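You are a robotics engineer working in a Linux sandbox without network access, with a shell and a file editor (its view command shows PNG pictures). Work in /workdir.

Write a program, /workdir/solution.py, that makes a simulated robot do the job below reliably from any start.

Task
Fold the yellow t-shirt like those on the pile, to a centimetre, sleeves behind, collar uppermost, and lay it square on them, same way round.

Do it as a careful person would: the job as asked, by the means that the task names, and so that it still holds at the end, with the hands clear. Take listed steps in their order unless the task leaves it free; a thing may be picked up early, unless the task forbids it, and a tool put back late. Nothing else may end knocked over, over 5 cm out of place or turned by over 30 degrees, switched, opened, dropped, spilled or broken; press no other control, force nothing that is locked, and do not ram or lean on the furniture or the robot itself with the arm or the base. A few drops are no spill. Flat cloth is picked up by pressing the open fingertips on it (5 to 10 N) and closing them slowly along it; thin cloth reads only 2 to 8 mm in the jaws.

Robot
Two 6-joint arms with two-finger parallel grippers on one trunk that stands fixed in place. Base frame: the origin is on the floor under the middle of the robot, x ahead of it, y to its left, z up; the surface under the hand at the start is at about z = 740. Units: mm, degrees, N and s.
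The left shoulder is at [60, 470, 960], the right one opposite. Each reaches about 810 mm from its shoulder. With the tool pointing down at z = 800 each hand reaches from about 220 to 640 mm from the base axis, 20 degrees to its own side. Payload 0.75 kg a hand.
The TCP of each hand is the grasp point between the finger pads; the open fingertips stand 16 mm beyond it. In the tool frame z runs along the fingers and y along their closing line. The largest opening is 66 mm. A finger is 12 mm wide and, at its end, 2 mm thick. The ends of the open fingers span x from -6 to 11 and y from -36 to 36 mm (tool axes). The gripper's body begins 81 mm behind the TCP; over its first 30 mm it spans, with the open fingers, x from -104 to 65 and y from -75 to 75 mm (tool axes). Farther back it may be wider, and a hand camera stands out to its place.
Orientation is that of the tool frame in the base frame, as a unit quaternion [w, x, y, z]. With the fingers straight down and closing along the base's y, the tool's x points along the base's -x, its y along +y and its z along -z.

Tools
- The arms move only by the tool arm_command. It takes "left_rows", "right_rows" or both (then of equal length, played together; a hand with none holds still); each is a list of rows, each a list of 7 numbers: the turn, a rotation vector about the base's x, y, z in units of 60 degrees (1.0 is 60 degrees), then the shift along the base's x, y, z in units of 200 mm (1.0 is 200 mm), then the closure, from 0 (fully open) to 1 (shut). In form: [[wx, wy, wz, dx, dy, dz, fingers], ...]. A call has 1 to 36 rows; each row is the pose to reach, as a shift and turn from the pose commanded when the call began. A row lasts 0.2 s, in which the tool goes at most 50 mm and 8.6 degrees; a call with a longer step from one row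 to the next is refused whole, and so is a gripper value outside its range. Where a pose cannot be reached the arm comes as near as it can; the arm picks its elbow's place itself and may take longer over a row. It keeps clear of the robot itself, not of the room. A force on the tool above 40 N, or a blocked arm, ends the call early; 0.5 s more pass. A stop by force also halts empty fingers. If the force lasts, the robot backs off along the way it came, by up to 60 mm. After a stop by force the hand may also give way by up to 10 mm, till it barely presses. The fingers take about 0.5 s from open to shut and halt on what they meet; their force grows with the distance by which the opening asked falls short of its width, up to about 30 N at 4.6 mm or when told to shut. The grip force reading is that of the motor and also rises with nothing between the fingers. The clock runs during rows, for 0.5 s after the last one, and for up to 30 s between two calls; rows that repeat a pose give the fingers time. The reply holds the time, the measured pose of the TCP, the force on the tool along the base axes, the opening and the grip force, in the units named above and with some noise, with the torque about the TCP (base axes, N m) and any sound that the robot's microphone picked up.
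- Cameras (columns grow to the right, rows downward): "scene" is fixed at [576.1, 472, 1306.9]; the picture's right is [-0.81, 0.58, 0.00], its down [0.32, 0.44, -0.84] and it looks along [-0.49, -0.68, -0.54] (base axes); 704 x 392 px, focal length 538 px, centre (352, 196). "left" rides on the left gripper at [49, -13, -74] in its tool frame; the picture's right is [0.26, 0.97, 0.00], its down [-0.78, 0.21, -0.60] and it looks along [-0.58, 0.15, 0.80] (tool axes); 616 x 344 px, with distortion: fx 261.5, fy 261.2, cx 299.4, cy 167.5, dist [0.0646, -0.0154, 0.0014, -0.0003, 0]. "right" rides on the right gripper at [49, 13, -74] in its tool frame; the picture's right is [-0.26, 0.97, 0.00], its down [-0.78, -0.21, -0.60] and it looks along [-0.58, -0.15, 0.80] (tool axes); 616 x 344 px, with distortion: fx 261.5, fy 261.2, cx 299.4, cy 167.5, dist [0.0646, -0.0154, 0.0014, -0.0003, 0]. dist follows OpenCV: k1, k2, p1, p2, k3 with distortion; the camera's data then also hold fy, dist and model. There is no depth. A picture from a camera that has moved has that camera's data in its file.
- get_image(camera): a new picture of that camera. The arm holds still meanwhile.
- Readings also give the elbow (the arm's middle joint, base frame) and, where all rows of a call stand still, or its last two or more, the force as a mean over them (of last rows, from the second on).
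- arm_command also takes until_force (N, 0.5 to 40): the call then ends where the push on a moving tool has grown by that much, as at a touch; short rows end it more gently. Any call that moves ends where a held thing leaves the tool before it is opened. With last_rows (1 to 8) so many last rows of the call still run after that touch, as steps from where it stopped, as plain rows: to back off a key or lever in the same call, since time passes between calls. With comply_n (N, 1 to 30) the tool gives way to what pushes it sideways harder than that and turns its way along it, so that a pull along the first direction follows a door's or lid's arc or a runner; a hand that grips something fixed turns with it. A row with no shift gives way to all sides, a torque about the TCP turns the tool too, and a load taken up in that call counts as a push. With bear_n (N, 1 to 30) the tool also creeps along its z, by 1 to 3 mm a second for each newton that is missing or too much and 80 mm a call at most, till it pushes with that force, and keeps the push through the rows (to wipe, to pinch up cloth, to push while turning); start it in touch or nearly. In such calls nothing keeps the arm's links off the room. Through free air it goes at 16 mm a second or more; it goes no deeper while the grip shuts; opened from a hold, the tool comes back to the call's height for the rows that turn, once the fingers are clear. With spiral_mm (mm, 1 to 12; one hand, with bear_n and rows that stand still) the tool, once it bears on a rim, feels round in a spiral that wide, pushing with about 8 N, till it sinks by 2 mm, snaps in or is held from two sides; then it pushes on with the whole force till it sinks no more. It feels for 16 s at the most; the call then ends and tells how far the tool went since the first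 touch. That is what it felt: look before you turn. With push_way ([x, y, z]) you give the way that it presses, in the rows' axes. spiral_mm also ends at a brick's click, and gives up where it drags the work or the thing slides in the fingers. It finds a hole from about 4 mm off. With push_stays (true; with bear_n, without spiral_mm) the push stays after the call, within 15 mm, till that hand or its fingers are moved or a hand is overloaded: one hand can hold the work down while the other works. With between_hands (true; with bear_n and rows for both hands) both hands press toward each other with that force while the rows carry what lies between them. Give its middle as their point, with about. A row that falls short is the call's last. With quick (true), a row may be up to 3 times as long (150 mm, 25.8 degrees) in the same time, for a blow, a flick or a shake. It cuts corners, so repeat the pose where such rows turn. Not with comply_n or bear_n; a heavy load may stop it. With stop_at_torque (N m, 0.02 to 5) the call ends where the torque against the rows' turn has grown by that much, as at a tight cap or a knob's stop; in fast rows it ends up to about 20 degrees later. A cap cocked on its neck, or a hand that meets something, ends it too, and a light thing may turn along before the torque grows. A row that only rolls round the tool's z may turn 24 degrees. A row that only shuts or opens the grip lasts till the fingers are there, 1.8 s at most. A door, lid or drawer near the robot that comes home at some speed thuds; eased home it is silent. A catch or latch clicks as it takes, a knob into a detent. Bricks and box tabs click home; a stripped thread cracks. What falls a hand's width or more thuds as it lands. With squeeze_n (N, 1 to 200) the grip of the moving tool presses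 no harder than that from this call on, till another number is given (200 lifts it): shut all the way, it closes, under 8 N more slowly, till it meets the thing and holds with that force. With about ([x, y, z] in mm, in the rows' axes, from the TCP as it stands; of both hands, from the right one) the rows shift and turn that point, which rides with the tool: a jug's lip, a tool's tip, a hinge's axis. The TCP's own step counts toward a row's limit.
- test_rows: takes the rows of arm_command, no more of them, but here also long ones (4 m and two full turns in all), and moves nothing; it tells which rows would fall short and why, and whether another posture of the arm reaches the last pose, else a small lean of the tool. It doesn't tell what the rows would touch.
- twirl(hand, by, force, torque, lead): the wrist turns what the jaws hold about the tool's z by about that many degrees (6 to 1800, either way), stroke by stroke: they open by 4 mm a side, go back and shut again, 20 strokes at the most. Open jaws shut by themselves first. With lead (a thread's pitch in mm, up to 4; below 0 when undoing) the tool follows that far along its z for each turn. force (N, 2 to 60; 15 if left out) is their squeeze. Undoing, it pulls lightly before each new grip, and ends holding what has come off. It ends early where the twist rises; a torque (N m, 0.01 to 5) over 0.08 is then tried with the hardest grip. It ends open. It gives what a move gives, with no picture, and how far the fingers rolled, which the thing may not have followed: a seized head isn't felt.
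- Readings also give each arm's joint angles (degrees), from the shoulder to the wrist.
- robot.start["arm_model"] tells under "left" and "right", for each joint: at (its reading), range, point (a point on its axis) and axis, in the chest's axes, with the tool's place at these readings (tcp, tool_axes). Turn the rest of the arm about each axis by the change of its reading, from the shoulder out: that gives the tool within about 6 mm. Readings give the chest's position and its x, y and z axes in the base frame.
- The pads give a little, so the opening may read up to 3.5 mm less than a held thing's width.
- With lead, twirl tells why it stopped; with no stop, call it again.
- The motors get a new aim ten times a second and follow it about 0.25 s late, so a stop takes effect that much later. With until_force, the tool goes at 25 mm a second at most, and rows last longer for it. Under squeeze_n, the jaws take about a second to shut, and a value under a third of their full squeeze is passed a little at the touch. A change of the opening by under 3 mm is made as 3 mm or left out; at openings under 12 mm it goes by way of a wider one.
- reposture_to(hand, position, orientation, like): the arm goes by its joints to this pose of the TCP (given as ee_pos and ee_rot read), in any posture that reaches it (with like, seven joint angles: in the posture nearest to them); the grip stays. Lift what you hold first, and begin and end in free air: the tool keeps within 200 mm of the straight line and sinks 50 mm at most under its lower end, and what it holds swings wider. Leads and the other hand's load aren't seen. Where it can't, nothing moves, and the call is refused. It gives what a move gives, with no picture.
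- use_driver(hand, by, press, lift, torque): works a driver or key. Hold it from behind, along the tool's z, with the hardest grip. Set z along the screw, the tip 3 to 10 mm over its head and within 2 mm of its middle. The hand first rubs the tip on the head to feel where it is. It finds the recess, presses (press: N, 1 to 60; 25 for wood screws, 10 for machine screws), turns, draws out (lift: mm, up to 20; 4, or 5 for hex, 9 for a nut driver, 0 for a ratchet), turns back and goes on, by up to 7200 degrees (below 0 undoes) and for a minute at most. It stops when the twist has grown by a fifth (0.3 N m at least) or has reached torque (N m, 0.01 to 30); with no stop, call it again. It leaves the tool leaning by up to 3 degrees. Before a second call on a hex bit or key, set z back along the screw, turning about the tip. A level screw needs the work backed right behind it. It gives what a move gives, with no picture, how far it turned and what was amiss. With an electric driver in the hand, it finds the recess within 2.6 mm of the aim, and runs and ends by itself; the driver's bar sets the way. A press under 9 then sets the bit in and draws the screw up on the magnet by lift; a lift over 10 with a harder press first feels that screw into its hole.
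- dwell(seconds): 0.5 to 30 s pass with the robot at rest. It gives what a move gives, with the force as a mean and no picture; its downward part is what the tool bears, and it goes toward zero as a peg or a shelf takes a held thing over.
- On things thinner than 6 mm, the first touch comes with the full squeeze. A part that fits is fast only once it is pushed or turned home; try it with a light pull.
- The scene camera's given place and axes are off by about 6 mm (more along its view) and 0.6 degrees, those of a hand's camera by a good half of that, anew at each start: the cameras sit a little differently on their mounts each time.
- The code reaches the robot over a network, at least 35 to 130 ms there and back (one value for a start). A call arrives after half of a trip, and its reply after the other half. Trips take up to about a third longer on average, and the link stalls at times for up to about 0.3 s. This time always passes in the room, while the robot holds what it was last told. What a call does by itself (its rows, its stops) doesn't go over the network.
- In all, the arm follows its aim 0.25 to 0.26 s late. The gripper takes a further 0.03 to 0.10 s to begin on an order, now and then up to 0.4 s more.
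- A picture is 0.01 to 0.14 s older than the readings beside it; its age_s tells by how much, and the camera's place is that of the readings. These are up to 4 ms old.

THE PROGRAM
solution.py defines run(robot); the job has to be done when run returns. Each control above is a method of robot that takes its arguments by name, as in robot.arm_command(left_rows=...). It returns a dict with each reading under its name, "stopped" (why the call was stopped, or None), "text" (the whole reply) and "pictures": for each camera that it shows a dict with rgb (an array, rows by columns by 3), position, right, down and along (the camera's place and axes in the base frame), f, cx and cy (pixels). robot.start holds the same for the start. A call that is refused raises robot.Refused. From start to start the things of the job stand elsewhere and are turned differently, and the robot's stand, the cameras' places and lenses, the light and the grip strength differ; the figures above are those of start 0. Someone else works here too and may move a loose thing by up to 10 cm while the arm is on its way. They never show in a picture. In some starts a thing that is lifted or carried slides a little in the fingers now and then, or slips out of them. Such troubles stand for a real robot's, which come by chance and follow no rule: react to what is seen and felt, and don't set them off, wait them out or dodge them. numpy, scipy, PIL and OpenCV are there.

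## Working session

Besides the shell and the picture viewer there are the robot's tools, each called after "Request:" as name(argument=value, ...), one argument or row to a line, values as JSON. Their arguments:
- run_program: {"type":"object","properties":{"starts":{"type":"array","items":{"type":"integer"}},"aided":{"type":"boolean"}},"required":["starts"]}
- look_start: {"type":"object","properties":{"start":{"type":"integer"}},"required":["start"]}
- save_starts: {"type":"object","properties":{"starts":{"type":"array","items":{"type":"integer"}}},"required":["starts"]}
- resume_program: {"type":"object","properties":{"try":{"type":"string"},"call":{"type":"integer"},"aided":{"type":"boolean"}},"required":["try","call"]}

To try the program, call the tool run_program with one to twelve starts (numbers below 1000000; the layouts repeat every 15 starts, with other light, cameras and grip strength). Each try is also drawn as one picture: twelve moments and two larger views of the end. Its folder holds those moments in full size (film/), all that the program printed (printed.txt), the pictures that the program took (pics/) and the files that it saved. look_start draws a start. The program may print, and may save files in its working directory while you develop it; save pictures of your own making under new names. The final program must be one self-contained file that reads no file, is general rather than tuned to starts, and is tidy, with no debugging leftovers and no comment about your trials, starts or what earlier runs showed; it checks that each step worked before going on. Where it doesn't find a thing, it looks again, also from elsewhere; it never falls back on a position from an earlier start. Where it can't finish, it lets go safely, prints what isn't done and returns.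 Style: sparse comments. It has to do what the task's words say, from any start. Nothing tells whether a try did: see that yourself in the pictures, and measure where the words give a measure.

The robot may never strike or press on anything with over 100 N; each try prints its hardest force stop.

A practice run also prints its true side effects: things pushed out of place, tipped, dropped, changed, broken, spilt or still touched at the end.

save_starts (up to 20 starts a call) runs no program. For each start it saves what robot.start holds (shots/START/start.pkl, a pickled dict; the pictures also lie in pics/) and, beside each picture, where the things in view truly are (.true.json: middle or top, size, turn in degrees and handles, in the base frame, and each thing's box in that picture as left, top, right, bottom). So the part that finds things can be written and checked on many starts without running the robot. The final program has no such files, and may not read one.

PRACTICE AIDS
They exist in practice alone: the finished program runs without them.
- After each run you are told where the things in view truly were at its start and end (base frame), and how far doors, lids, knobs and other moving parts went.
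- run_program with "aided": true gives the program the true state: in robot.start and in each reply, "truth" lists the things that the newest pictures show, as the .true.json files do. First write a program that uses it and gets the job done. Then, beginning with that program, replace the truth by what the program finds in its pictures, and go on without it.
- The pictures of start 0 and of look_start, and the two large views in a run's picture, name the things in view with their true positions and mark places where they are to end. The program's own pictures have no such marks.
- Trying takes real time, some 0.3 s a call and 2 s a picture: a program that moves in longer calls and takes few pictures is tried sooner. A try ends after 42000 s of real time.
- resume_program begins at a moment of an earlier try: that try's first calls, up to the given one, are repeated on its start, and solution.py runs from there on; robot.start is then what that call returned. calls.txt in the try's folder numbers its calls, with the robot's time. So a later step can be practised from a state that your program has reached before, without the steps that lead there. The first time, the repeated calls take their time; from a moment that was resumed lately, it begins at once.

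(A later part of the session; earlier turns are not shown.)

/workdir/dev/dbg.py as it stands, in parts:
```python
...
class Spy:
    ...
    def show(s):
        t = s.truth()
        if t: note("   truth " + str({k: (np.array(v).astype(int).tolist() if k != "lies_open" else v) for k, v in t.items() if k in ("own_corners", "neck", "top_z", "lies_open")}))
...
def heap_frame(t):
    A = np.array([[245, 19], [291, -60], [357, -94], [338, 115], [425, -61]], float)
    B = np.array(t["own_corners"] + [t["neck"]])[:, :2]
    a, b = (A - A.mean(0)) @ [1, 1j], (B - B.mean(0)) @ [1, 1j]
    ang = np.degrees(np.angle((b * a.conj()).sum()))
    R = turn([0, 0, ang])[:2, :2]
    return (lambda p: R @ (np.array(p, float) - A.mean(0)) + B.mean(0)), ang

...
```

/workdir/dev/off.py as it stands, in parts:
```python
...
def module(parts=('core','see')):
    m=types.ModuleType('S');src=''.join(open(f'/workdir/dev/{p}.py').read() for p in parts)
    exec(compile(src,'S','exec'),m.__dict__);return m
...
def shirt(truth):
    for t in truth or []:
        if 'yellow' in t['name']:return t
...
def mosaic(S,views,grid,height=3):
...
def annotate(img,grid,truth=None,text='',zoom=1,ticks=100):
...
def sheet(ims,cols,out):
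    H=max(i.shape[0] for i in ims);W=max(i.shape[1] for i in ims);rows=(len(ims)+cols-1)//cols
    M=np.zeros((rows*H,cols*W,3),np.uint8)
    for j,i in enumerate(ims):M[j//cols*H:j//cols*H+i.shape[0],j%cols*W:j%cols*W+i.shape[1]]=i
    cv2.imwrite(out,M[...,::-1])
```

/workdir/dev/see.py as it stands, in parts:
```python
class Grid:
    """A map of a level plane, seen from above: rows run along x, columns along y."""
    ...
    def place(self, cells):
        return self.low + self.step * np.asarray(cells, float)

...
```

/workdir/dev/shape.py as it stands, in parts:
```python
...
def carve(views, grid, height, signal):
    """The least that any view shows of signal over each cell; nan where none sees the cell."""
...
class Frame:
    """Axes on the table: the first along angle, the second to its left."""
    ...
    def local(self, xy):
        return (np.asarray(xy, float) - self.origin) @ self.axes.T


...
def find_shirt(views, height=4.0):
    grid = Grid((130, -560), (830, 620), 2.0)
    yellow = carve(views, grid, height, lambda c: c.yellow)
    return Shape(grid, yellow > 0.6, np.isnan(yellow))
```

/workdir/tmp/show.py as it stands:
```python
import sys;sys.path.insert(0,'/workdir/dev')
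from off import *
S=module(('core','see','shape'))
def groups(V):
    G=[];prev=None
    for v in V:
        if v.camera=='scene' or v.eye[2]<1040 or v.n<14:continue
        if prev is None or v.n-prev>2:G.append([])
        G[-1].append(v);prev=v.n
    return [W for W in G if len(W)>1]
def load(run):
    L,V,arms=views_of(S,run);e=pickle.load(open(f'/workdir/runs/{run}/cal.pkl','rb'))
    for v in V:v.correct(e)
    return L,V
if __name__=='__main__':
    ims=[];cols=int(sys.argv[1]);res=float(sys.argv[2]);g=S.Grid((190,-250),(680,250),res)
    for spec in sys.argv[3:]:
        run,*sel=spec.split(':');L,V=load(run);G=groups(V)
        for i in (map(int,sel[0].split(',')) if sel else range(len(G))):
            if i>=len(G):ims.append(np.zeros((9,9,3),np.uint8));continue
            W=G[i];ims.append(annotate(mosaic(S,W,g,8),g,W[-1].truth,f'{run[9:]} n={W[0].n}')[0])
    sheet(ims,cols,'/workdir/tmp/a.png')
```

View /workdir/tmp/a.png

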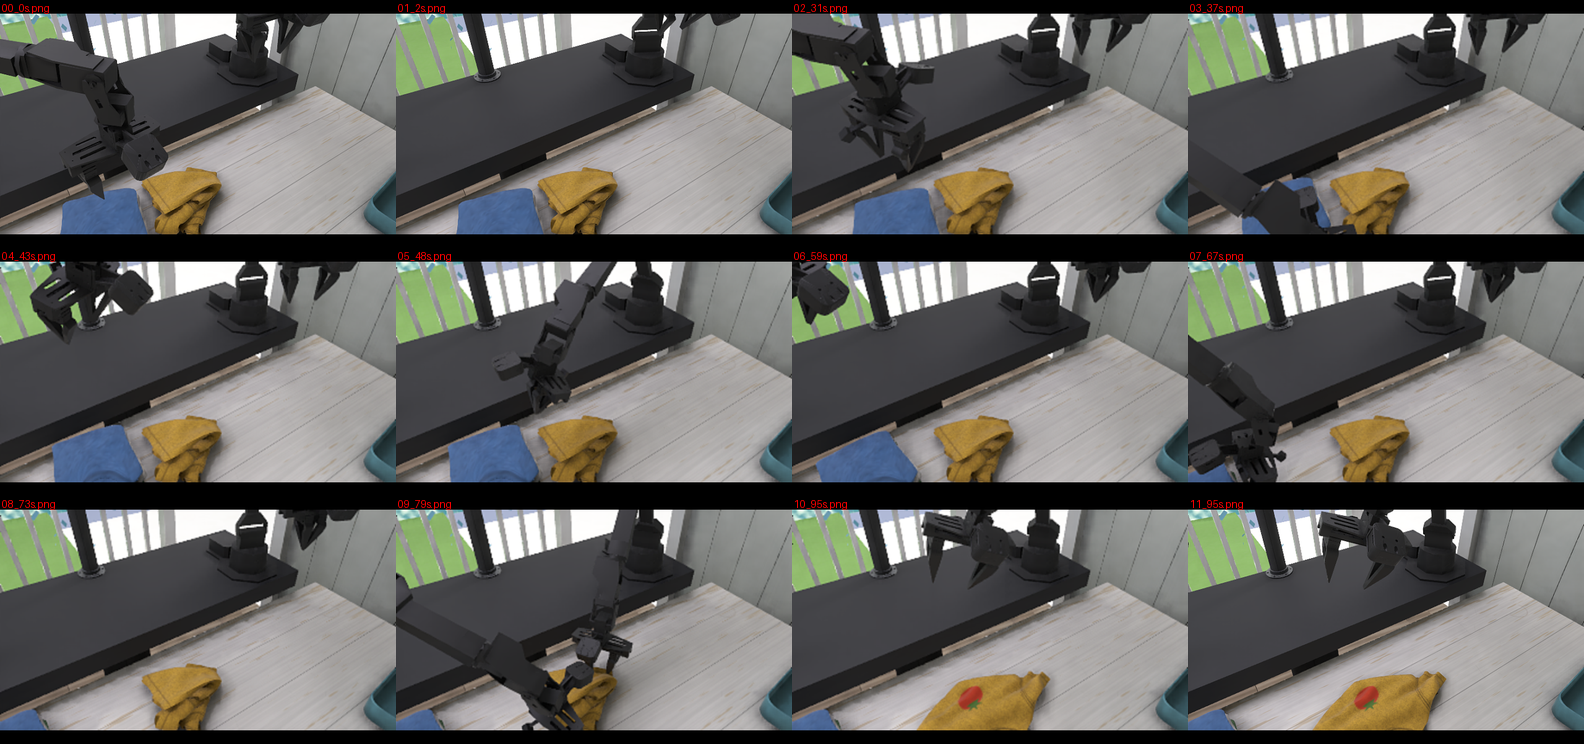

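```bash
cd /workdir; cat > tmp/t9.py <<'E'
import sys;sys.path[:0]=['/workdir/dev','/workdir/tmp']
from off import *
import show,pickle,glob
S=module(('core','see','shape','prim','push','dbg'));P=pickle.load(open('tmp/piles.pkl','rb'))
ims=[];acc=[];import re
for run in ['018_start60','018_start64','018_start69','018_start72','018_start74','015_start31','009_start19']:
    L,V=show.load(run);V=[v for v in V if 0<v.n<14];k=int(run.split('start')[1])
    if len(V)<6:continue
    sh=S.find_shirt(V[-4:],10);t=shirt(V[-1].truth);Hf,ang=S.heap_frame(t)
    o=Hf((0,0));F=S.Frame(o,ang);r=F.local(sh.rim)
    D=np.linalg.norm(r[:,None]-r,axis=-1);i,j=np.unravel_index(D.argmax(),D.shape);print(run,round(ang),r[i].round(),r[j].round(),D.max().round(),sh.area)
    g=S.Grid((210,-140),(470,160),1.0);g2=S.Grid((210,-140),(470,160),1.0);g2.xy=F(g.xy)
    im,px=annotate(mosaic(S,V[-4:],g2,10),g,None,run,ticks=50)
    for p in r[::3]:cv2.circle(im,px(p),0,(0,0,255))
    for p in((316,97),(372,-84)):cv2.circle(im,px(p),3,(255,0,0))
    ims.append(im)
    F=S.Frame(P[k%15][:2],P[k%15][2]);g=S.Grid((-130,-150),(130,150),1.0);g2=S.Grid((-130,-150),(130,150),1.0);g2.xy=F(g.xy)
    b=S.carve(V,g2,52,lambda c:np.log(c.rgb[...,2]/c.rgb[...,:2].max(-1)))
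    im,px=annotate(mosaic(S,V,g2,58),g,None,run,ticks=50);m=np.uint8(b>0.2)
    for c in cv2.findContours(m,0,1)[0]:
        for p in c[::3,0]:cv2.circle(im,px(g.place(p[::-1])),0,(255,0,0))
    ims.append(im)
sheet(ims[0::2][:6]+ims[1::2][:6],6,'tmp/a.png')
# jumps
for f in sorted(glob.glob('runs/0[01][5689]_*/log.pkl')):
    try:L=pickle.load(open(f,'rb'))
    except Exception:continue
    c=[t['centre'] for d in L[:16] for t in d.get('truth') or [] if 'yellow' in t['name']]
    b=[t['centre'] for d in L for t in d.get('truth') or [] if 'basket' in t['name']]
    if b and np.ptp(b,axis=0).max()>5:print('basket',f,np.ptp(b,axis=0))
    if c and np.ptp(c[:8],axis=0).max()>15:print('heap',f,np.ptp(c[:8],axis=0))
E
python3 tmp/t9.py
```

```text
018_start60 0 [362. -96.] [334. 124.] 222.0 25168.0
018_start64 31 [347. -99.] [325. 123.] 223.0 25648.0
018_start69 14 [356. -97.] [329. 126.] 224.0 25984.0
018_start72 36 [355. -98.] [337. 121.] 220.0 25632.0
018_start74 -3 [366. -95.] [337. 124.] 221.0 25296.0
015_start31 26 [ 357. -101.] [336. 123.] 224.0 25576.0
009_start19 31 [348. -97.] [325. 123.] 221.0 25544.0
heap runs/005_start11/log.pkl [20.  7. 51.]
heap runs/005_start5/log.pkl [27.  8. 32.]
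heap runs/005_start8/log.pkl [ 23.  48. 300.]
basket runs/006_start11/log.pkl [9. 8. 0.]
basket runs/006_start4/log.pkl [9. 6. 0.]
```

View /workdir/tmp/a.png

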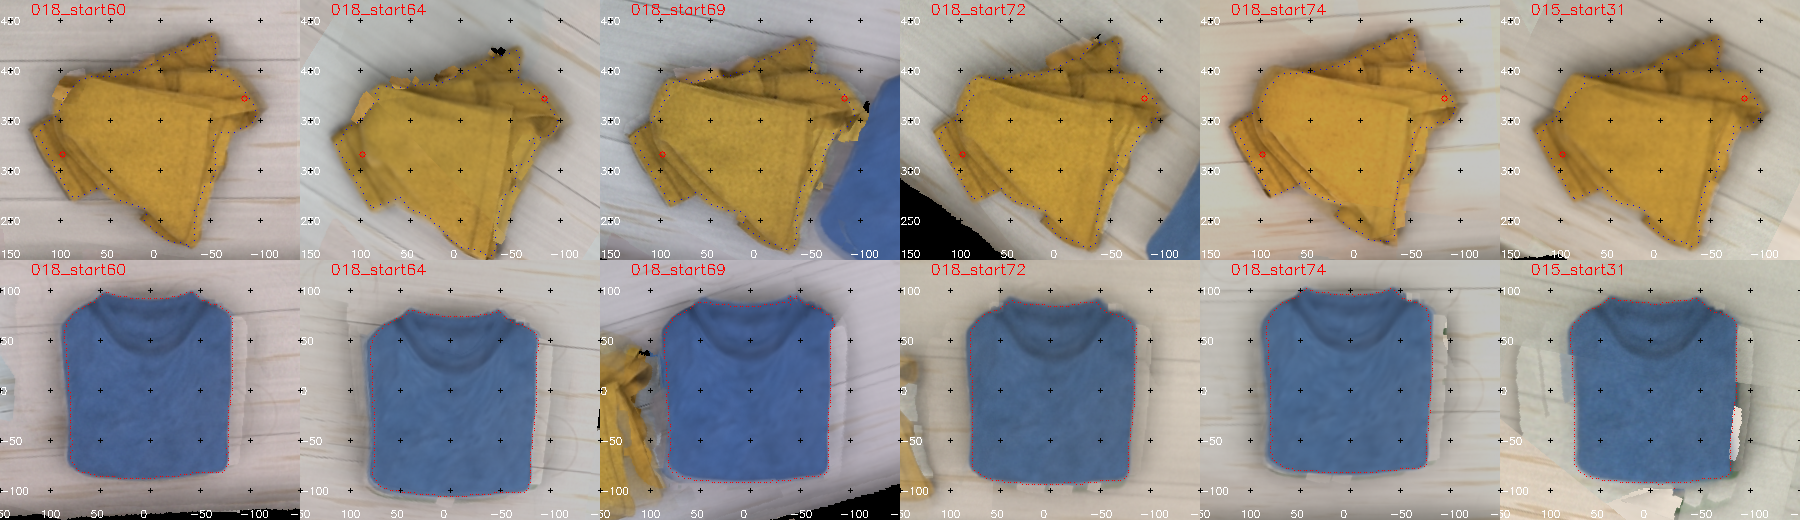

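```bash
cd /workdir; cat mk.sh; wc -l dev/*.py; cat dev/core.py
```

```text
cd /workdir/dev; cat core.py see.py shape.py prim.py push.py dbg.py $1.py > ../solution.py
   101 dev/ba.py
   215 dev/core.py
    27 dev/cover.py
    89 dev/dbg.py
    15 dev/e1.py
   132 dev/e10.py
    19 dev/e11.py
   204 dev/e12.py
    24 dev/e2.py
    73 dev/e3.py
    50 dev/e4.py
    46 dev/e5.py
   155 dev/e6.py
    53 dev/e7.py
    69 dev/e8.py
   171 dev/e9.py
    28 dev/fit.py
    13 dev/kin.py
   131 dev/lib0.py
    31 dev/mock.py
    14 dev/mont.py
    51 dev/off.py
    95 dev/prim.py
    96 dev/push.py
   146 dev/see.py
    90 dev/shape.py
    18 dev/vis.py
  2156 total
import functools
import itertools
import re

import cv2
import numpy as np
from scipy import ndimage, optimize
from scipy.spatial.transform import Rotation

HANDS = ("left", "right")
SIDE = {"left": 1, "right": -1}
TABLE = 740.0
UP = np.array([0.0, 0.0, 1.0])
TIP = 16.0
JAW = 66.0


class Trouble(Exception):
    pass


def unit(v):
    v = np.asarray(v, float)
    return v / (np.linalg.norm(v, axis=-1, keepdims=True) + 1e-9)


def heading(deg):
    return np.array([np.cos(np.radians(deg)), np.sin(np.radians(deg))])


def bearing(v):
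    return np.degrees(np.arctan2(v[1], v[0]))


def wrap(deg):
    return (deg + 180) % 360 - 180


def at(xy, height):
    return np.array([xy[0], xy[1], TABLE + height])


def turn(rotvec_deg):
    return Rotation.from_rotvec(rotvec_deg, degrees=True).as_matrix()


def turn_between(a, b):
    return Rotation.from_matrix(b @ a.T).as_rotvec(degrees=True)


def tool(yaw, lean=0.0):
    """Fingers down, closing across the heading yaw, with their tips swung ahead by lean."""
    return turn([0, 0, yaw]) @ turn([0, -lean, 0]) @ np.diag([-1.0, 1.0, -1.0])


class Arm:
    """Reach and calibration of one arm. Poses are those of the point between the fingertips."""

    def __init__(self, hand, start):
        model = start["arm_model"][hand]
        points = np.array(model["point"]) + start["chest position"]
        self.shoulder = points[1]
        self.upper = np.linalg.norm(points[3] - points[1])
        self.fore = np.linalg.norm(points[5] - points[3])
        self.length = np.linalg.norm(np.array(model["tcp"]) - model["point"][5]) + TIP
        self.offsets = np.zeros(6)

    def chain(self, tip, R):
        """Joint axes, points on them, and the room left to the arm's limits (about mm)."""
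        wrist = tip - self.length * R[:, 2]
        d = wrist - self.shoulder
        span, out = np.linalg.norm(d), unit(d * [1, 1, 0])
        a, b = self.upper, self.fore
        bend = np.arccos(np.clip((a * a + span * span - b * b) / (2 * a * span), -1, 1))
        drop = np.arctan2(d @ out, d[2]) - bend
        elbow = self.shoulder + a * (np.sin(drop) * out + np.cos(drop) * UP)
        across, forearm = np.cross(UP, out), unit(wrist - elbow)
        hinge = unit(np.cross(forearm, R[:, 2]))
        pitch = np.degrees(np.arccos(np.clip(forearm @ R[:, 2], -1, 1)))
        roll = np.degrees(np.arccos(np.clip(hinge @ R[:, 1], -1, 1)))
        trunk = np.interp(tip[2] - TABLE, (45, 75, 120, 200), (240 + 90 * R[0, 2], 212, 205, 120))
        room = min(a + b - 6 - span, 3 * (80 - np.degrees(drop)), 3 * (123 - pitch), 3 * (pitch - 12),
                   3 * (165 - roll), d @ out - 90, tip[0] - trunk)
        axes = np.array([UP, across, across, forearm, hinge, R[:, 2]])
        return axes, np.array([self.shoulder, self.shoulder, elbow, wrist, wrist, wrist]), room

    def room(self, tip, R):
        return self.chain(tip, R)[2]

    def error(self, tip, R):
        """Turn (degrees) and shift from the read pose to the true one."""
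        axes, points, _ = self.chain(tip, R)
        return self.offsets @ axes, np.radians(self.offsets) @ np.cross(axes, tip - points)

    def reachable(self, tip, R, need=8.0):
        """R, leaned from or to the shoulder as far as it takes to reach tip."""
        axis = np.cross(unit((tip - self.shoulder) * [1, 1, 0]), UP)
        tried = []
        for deg in sorted(range(-30, 62, 2), key=abs):
            Q = turn(axis * deg) @ R
            tried.append((self.room(tip, Q), Q))
            if tried[-1][0] >= need:
                break
        return max(tried, key=lambda t: t[0])[1]


class Rig:
    """Moves both hands along paths given as true fingertip poses."""

    def __init__(self, robot):
        self.robot = robot
        self.reply = robot.start
        self.arms = {h: Arm(h, robot.start) for h in HANDS}
        self.told = {h: self.read(h) for h in HANDS}
        self.goal = {h: self.pose(h) for h in HANDS}
        self.trim = {h: np.zeros(3) for h in HANDS}
        self.closure = {h: float(np.clip(1 - self.opening(h) / JAW, 0, 1)) for h in HANDS}
        self.errors = np.zeros(len(View.SPREAD))

    def adopt(self, errors):
        self.errors = errors
        for h in HANDS:
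            self.arms[h].offsets = errors[View.ERRORS[h]][:6]
            self.goal[h] = self.pose(h)

    def read(self, hand):
        R = Rotation.from_quat(np.roll(self.reply[hand + "_ee_rot"], -1)).as_matrix()
        return np.array(self.reply[hand + "_ee_pos"]) + TIP * R[:, 2], R

    def pose(self, hand):
        tip, R = self.read(hand)
        spin, shift = self.arms[hand].error(tip, R)
        return tip + shift, turn(spin) @ R

    def tip(self, hand):
        return self.pose(hand)[0]

    def opening(self, hand):
        return self.reply[hand + "_opening"]

    def force(self, hand):
        return np.array(self.reply[hand + "_contact_force"])

    def aim(self, hand, tip, R):
        R = self.arms[hand].reachable(tip, R)
        spin, shift = self.arms[hand].error(tip, R)
        return tip - shift + self.trim[hand], turn(-spin) @ R

    def follow(self, paths, speed=45.0):
        """paths: hand -> waypoints (tip, R, closure), passed together; None keeps a value. False if stopped."""
        aims, closure = [], dict(self.closure)
        for i in range(max(map(len, paths.values()))):
            legs = {}
            for h, path in paths.items():
                begin = (*self.goal[h], closure[h])
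                given = (*path[min(i, len(path) - 1)], None, None)
                end = [old if new is None else new for old, new in zip(begin, given)]
                legs[h] = begin, end, turn_between(begin[1], end[1])
                self.goal[h], closure[h] = (np.array(end[0], float), end[1]), end[2]
            steps = max(max(np.linalg.norm(e[0] - b[0]) / speed, np.linalg.norm(w) / 8) for b, e, w in legs.values())
            for u in np.linspace(0, 1, max(1, int(np.ceil(steps - 1e-6))) + 1)[1:]:
                aims.append({h: (*self.aim(h, b[0] + u * (e[0] - b[0]), turn(u * w) @ b[1]), b[2] + u * (e[2] - b[2]))
                             for h, (b, e, w) in legs.items()})
        while aims:
            rows, reached = self._rows(aims)
            done = self._send(rows)
            if self.reply["stopped"]:
                for h in paths:
                    self.goal[h], self.trim[h] = self.pose(h), np.zeros(3)
                return False
            aims = aims[max(1, reached[done - 1]):]
        return True

    def _rows(self, aims):
        """The next call's rows, in steps short enough, and how many aims each row has reached."""
        rows, reached = [{h: (*self.told[h], self.closure[h]) for h in aims[0]}], []
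        for count, aim in enumerate(aims):
            last = rows[-1]
            spins = {h: turn_between(last[h][1], aim[h][1]) for h in aim}
            parts = int(np.ceil(max(max((np.linalg.norm(aim[h][0] - last[h][0]) + 2.5) / 49.5,
                                        np.linalg.norm(spins[h]) / 8.5) for h in aim)))
            for u in np.linspace(0, 1, parts + 1)[1:]:
                rows.append({h: (tip + u * (aim[h][0] - tip), turn(u * spins[h]) @ R, c + u * (aim[h][2] - c))
                             for h, (tip, R, c) in last.items()})
                reached.append(count + (u == 1))
        return rows[1:37], reached

    def _send(self, rows):
        """Plays the rows and tells how many of them were done."""
        call = {}
        for h in rows[0]:
            tip0, R0 = self.told[h]
            call[h + "_rows"] = [[*map(float, turn_between(R0, R) / 60),
                                  *map(float, (tip - tip0 - TIP * (R - R0)[:, 2]) / 200),
                                  float(np.clip(closure, 0, 1))] for tip, R, closure in (row[h] for row in rows)]
        self.reply = self.robot.arm_command(**call)
        cut = re.search(r"(?:stopped in|out of reach).*?row (\d+)", self.reply["text"])
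        done = int(np.clip(int(cut.group(1)), 1, len(rows))) if cut else len(rows)
        for h, (tip, R, closure) in rows[done - 1].items():
            self.told[h] = self.read(h) if cut or self.reply["stopped"] else (tip, R)
            self.closure[h] = closure
        return done

    def move(self, goals, speed=45.0):
        return self.follow({h: [g] for h, g in goals.items()}, speed)

    def take_up_error(self, hands, gain=0.8):
        """Lets the next aims make up for how far the hands rest beside their goals."""
        for h in hands:
            self.trim[h] = np.clip(self.trim[h] + gain * (self.goal[h][0] - self.tip(h)) * [1, 1, 0], -20, 20)

    def view(self, camera):
        picture = self.robot.get_image(camera=camera)["pictures"][camera]
        mount = (self.arms[camera], self.read(camera)) if camera in HANDS else ()
        return View(camera, picture, *mount).correct(self.errors)
```

```bash
cd /workdir; cat dev/see.py dev/shape.py
```

```text
class Grid:
    """A map of a level plane, seen from above: rows run along x, columns along y."""

    def __init__(self, low, high, step):
        self.low, self.step = np.array(low, float), step
        self.xy = np.stack(np.meshgrid(*(np.arange(a, b, step) for a, b in zip(low, high)), indexing="ij"), -1)
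        self.shape = self.xy.shape[:2]

    def points(self, height):
        return np.dstack([self.xy, np.full(self.shape, TABLE + height)])

    def place(self, cells):
        return self.low + self.step * np.asarray(cells, float)

    def cells(self, xy):
        return (np.asarray(xy, float) - self.low) / self.step

    def sample(self, image, xy, outside=0.0):
        cells = np.moveaxis(self.cells(xy), -1, 0)
        values = ndimage.map_coordinates(image, cells.reshape(2, -1), output=float, order=1, cval=outside)
        return values.reshape(cells.shape[1:])

    def draw(self, polygon):
        image = np.zeros(self.shape, np.uint8)
        cv2.fillPoly(image, [np.round(16 * self.cells(polygon)[:, ::-1]).astype(np.int32)], 1, shift=4)
        return image > 0


class View:
    """One picture. Its camera's pose is the given one, corrected by basis @ errors."""

    ERRORS = {"left": slice(0, 12), "right": slice(12, 24), "scene": slice(24, 30)}
    SPREAD = np.array(([2.5] * 6 + [0.3] * 3 + [2.0] * 3) * 2 + [0.5] * 3 + [5.0] * 3)

    def __init__(self, camera, picture, arm=None, hand_pose=None):
        self.camera, self.rgb = camera, picture["rgb"]
        self.focal = np.array([picture["f"], picture.get("fy", picture["f"])])
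        self.centre = np.array([picture["cx"], picture["cy"]])
        self.dist = np.array(picture.get("dist", np.zeros(5)), float)
        self.given = np.stack([picture[k] for k in ("right", "down", "along")], 1), np.array(picture["position"])
        block = np.eye(6)
        if arm:
            axes, points, _ = arm.chain(*hand_pose)
            joints = np.vstack([axes.T, np.radians(np.cross(axes, self.given[1] - points)).T])
            block = np.hstack([joints, np.kron(np.eye(2), hand_pose[1])])
        self.basis = np.zeros((6, len(self.SPREAD)))
        self.basis[:, self.ERRORS[camera]] = block
        self.R, self.eye = self.given

    def colours(self):
        return Colours(self)

    def correct(self, errors):
        change = self.basis @ errors
        self.R, self.eye = turn(change[:3]) @ self.given[0], self.given[1] + change[3:]
        return self

    def project(self, points):
        local = ((points - self.eye) @ self.R).astype(np.float32)
        x, y = np.moveaxis(local[..., :2] / np.maximum(local[..., 2:], 1e-3), -1, 0)
        r2 = np.minimum(x * x + y * y, 3)
        k1, k2, p1, p2, k3 = self.dist
        scale = 1 + r2 * (k1 + r2 * (k2 + r2 * k3))
        u = x * scale + 2 * p1 * x * y + p2 * (r2 + 2 * x * x)
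        v = y * scale + 2 * p2 * x * y + p1 * (r2 + 2 * y * y)
        return np.where(r2[..., None] < 3, np.stack([u, v], -1) * self.focal + self.centre, -99).astype(np.float32)

    def warp(self, image, points):
        return cv2.remap(image, self.project(points), None, cv2.INTER_LINEAR)

    def steepness(self, points):
        return unit(self.eye - points)[..., 2]

    def grain(self, grid):
        """The bare table's grain laid out on grid, and where it is seen."""
        rgb = cv2.GaussianBlur(self.rgb.astype(np.float32), (0, 0), 0.7) + 3
        warmth, light = np.log(rgb[..., 0] / rgb[..., 2]), rgb.mean(-1)
        bright = light > 0.55 * np.percentile(light, 85)
        usual = np.median(warmth[bright & (np.abs(warmth) < 0.5)])
        bare = cv2.erode(np.float32(bright & (warmth > usual - 0.15) & (warmth < usual + 0.45)), np.ones((7, 7)))
        points = grid.points(0)
        signal, bare = np.moveaxis(self.warp(np.dstack([warmth - 0.5 * np.log(light), bare]), points), -1, 0)
        seen = np.float32((bare > 0.99) & (self.steepness(points) > 0.43))
        fine, coarse = (blur(signal * seen, s) / (blur(seen, s) + 1e-6) for s in (0.8, 4))
        return np.clip(fine - coarse, -0.08, 0.08) * seen, seen


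def blur(image, sigma):
    return cv2.GaussianBlur(np.asarray(image, np.float32), (0, 0), sigma)


def match_grain(first, second, reach, least, half=20):
    """Cells of the first map and the cells of the second that show the same patch of table."""
    (a, seen_a), (b, seen_b) = first, second
    cover = np.minimum(*(cv2.blur(seen, (2 * half, 2 * half)) for seen in (seen_a, seen_b)))
    b = np.pad(b, reach)
    found = []
    for i, j in half * (1 + np.argwhere(cover[half:-half:half, half:-half:half] > 0.75)):
        score = cv2.matchTemplate(b[i - half:i + half + 2 * reach, j - half:j + half + 2 * reach],
                                  a[i - half:i + half, j - half:j + half], cv2.TM_CCORR_NORMED)
        p, q = np.unravel_index(score.argmax(), score.shape)
        if score[p, q] > least and 0 < min(p, q) and max(p, q) < 2 * reach:
            nudge = [(s[0] - s[2]) / (2 * (s[0] + s[2]) - 4 * s[1] - 1e-9)
                     for s in (score[p - 1:p + 2, q], score[p, q - 1:q + 2])]
            found.append([[i, j], [i + p - reach + nudge[0], j + q - reach + nudge[1]]])
    return np.reshape(found, (-1, 2, 2)) - 0.5


def calibrate(views, errors):
    """Joint and camera errors that make all views agree on the table's grain, and how many patches agree."""
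    grid = Grid((180, -640), (820, 640), 2.0)
    basis = np.array([v.basis for v in views])
    for reach, least in ((24, 0.5), (14, 0.55), (6, 0.6), (3, 0.65)):
        maps = [v.correct(errors).grain(grid) for v in views]
        index, rays = [], []
        for pair in itertools.combinations(range(len(views)), 2):
            for cells in match_grain(maps[pair[0]], maps[pair[1]], reach, least):
                index.append(pair)
                rays.append([(at(grid.place(c), 0) - views[k].eye) @ views[k].R for k, c in zip(pair, cells)])
        if len(index) < 20:
            return errors, 0
        index, rays = np.array(index), np.array(rays)
        for step in range(20):
            for v in views:
                v.correct(errors)
            eyes = np.array([v.eye for v in views])[index]
            sight = np.einsum("nkij,nkj->nki", np.array([v.R for v in views])[index], rays)
            sight *= (TABLE - eyes[..., 2:]) / sight[..., 2:]
            # The grain runs along y, so a match tells less in that direction.
            weights = np.array([1.0, 0.5])
            gap = np.diff((eyes + sight)[..., :2], axis=1)[:, 0] * weights
            moves = np.concatenate([np.radians(np.cross(np.eye(3), sight[:, :, None])),
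                                    np.broadcast_to(np.eye(3), (*index.shape, 3, 3))], 2)
            moves = (moves - moves[..., 2:] * (sight / sight[..., 2:])[:, :, None])[..., :2] * weights
            slope = np.diff(np.einsum("nkmi,nkmp->nkip", moves, basis[index]), axis=1)[:, 0]
            trust = 0.3 / (1 + (gap ** 2).sum(1) / max(1.0, reach * 0.8 ** step) ** 2)
            normal = np.einsum("n,nip,niq->pq", trust, slope, slope, optimize=True) + np.diag(View.SPREAD ** -2)
            pull = np.einsum("n,nip,ni->p", trust, slope, gap) + errors / View.SPREAD ** 2
            errors = errors - np.linalg.solve(normal, pull)
    for v in views:
        v.correct(errors)
    agreed = index[np.linalg.norm(gap, axis=1) < 2]
    return errors, min(sum(views[k].camera == hand for k in agreed.ravel()) for hand in HANDS)


class Colours:
    """What the pixels of a view show, judged against the bare table's colour."""

    def __init__(self, view):
        rgb = blur(view.rgb, 0.6) + 4
        light = rgb.mean(-1)
        bare = (light > 0.7 * np.percentile(light, 90)) & (np.ptp(np.log(rgb), axis=-1) < 0.45)
        self.rgb = rgb / np.percentile(rgb[bare], 60, axis=0)
        r, g, b = np.moveaxis(self.rgb, -1, 0)
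        self.yellow = np.log(np.maximum(r, g) / b)
        soft = blur(self.rgb, 1.0)
        robot = (soft.max(-1) < 0.45) & (np.ptp(soft, axis=-1) < 0.09)
        robot = cv2.morphologyEx(np.uint8(robot), cv2.MORPH_OPEN, np.ones((5, 5)))
        self.clear = cv2.erode(np.float32(1 - robot), np.ones((9, 9)), borderValue=0)


def carve(views, grid, height, signal):
    """The least that any view shows of signal over each cell; nan where none sees the cell."""
    points = grid.points(height)
    least = np.full(grid.shape, np.nan, np.float32)
    for view in views:
        value, clear = np.moveaxis(view.warp(np.dstack([signal(view.colours), view.colours.clear]), points), -1, 0)
        least = np.fmin(least, np.where((clear > 0.99) & (view.steepness(points) > 0.5), value, np.nan))
    return least


class Frame:
    """Axes on the table: the first along angle, the second to its left."""

    def __init__(self, origin, angle):
        self.origin, self.angle = np.array(origin, float), angle
        self.axes = np.array([heading(angle), heading(angle + 90)])

    def __call__(self, local):
        return self.origin + np.asarray(local, float) @ self.axes

    def local(self, xy):
        return (np.asarray(xy, float) - self.origin) @ self.axes.T


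class Shape:
    """The largest patch of a map."""

    def __init__(self, grid, inside, unseen):
        nearest = ndimage.distance_transform_edt(unseen, return_distances=False, return_indices=True)
        labels, count = ndimage.label(ndimage.binary_opening(inside[tuple(nearest)], iterations=2))
        sizes = np.bincount(labels[~unseen], minlength=count + 1)[1:]
        if not count or sizes.max() * grid.step ** 2 < 3000:
            raise Trouble("a thing is not in sight")
        self.grid, self.mask = grid, ndimage.binary_fill_holes(labels == 1 + sizes.argmax())
        self.area, self.middle = self.mask.sum() * grid.step ** 2, grid.xy[self.mask].mean(0)
        self.field = grid.step * np.where(self.mask, ndimage.distance_transform_edt(self.mask) - 0.5,
                                          0.5 - ndimage.distance_transform_edt(~self.mask))
        rim = max(cv2.findContours(np.uint8(self.mask), cv2.RETR_EXTERNAL, cv2.CHAIN_APPROX_NONE)[0], key=len)
        self.rim = grid.place(rim[:, 0, ::-1])
        self.unseen = np.mean(unseen[rim[:, 0, 1], rim[:, 0, 0]])

    def depth(self, xy):
        """How far inside the outline the points lie."""
        return self.grid.sample(self.field, xy, -99)

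    def extent(self, frame, starts, way):
        """How far the outline lies along the frame's direction way from each start."""
        steps = np.arange(0, 450, 0.5)
        inside = self.depth(frame(np.array(starts, float)[:, None] + steps[:, None] * way)) > 0
        return steps[np.argmin(inside, 1)]

    def fit(self, points, frame, give=3.0):
        """The frame near the given one that puts points on the outline, and their distances from it."""
        def gaps(p):
            return self.depth(Frame(p[:2], p[2])(points))
        best = optimize.least_squares(gaps, [*frame.origin, frame.angle], loss="soft_l1", f_scale=give,
                                      diff_step=None, x_scale=[1, 1, 0.3]).x
        return Frame(best[:2], best[2]), gaps(best)


def trace(corners, step=8.0):
    """Points along a polyline and along its mirror image."""
    corners = np.array(corners, float)
    half = np.vstack([np.linspace(a, b, max(2, int(np.linalg.norm(b - a) / step)))
                      for a, b in zip(corners, corners[1:])])
    return np.vstack([half, half * [1, -1]])


def find_shirt(views, height=4.0):
    grid = Grid((130, -560), (830, 620), 2.0)
    yellow = carve(views, grid, height, lambda c: c.yellow)
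    return Shape(grid, yellow > 0.6, np.isnan(yellow))
```

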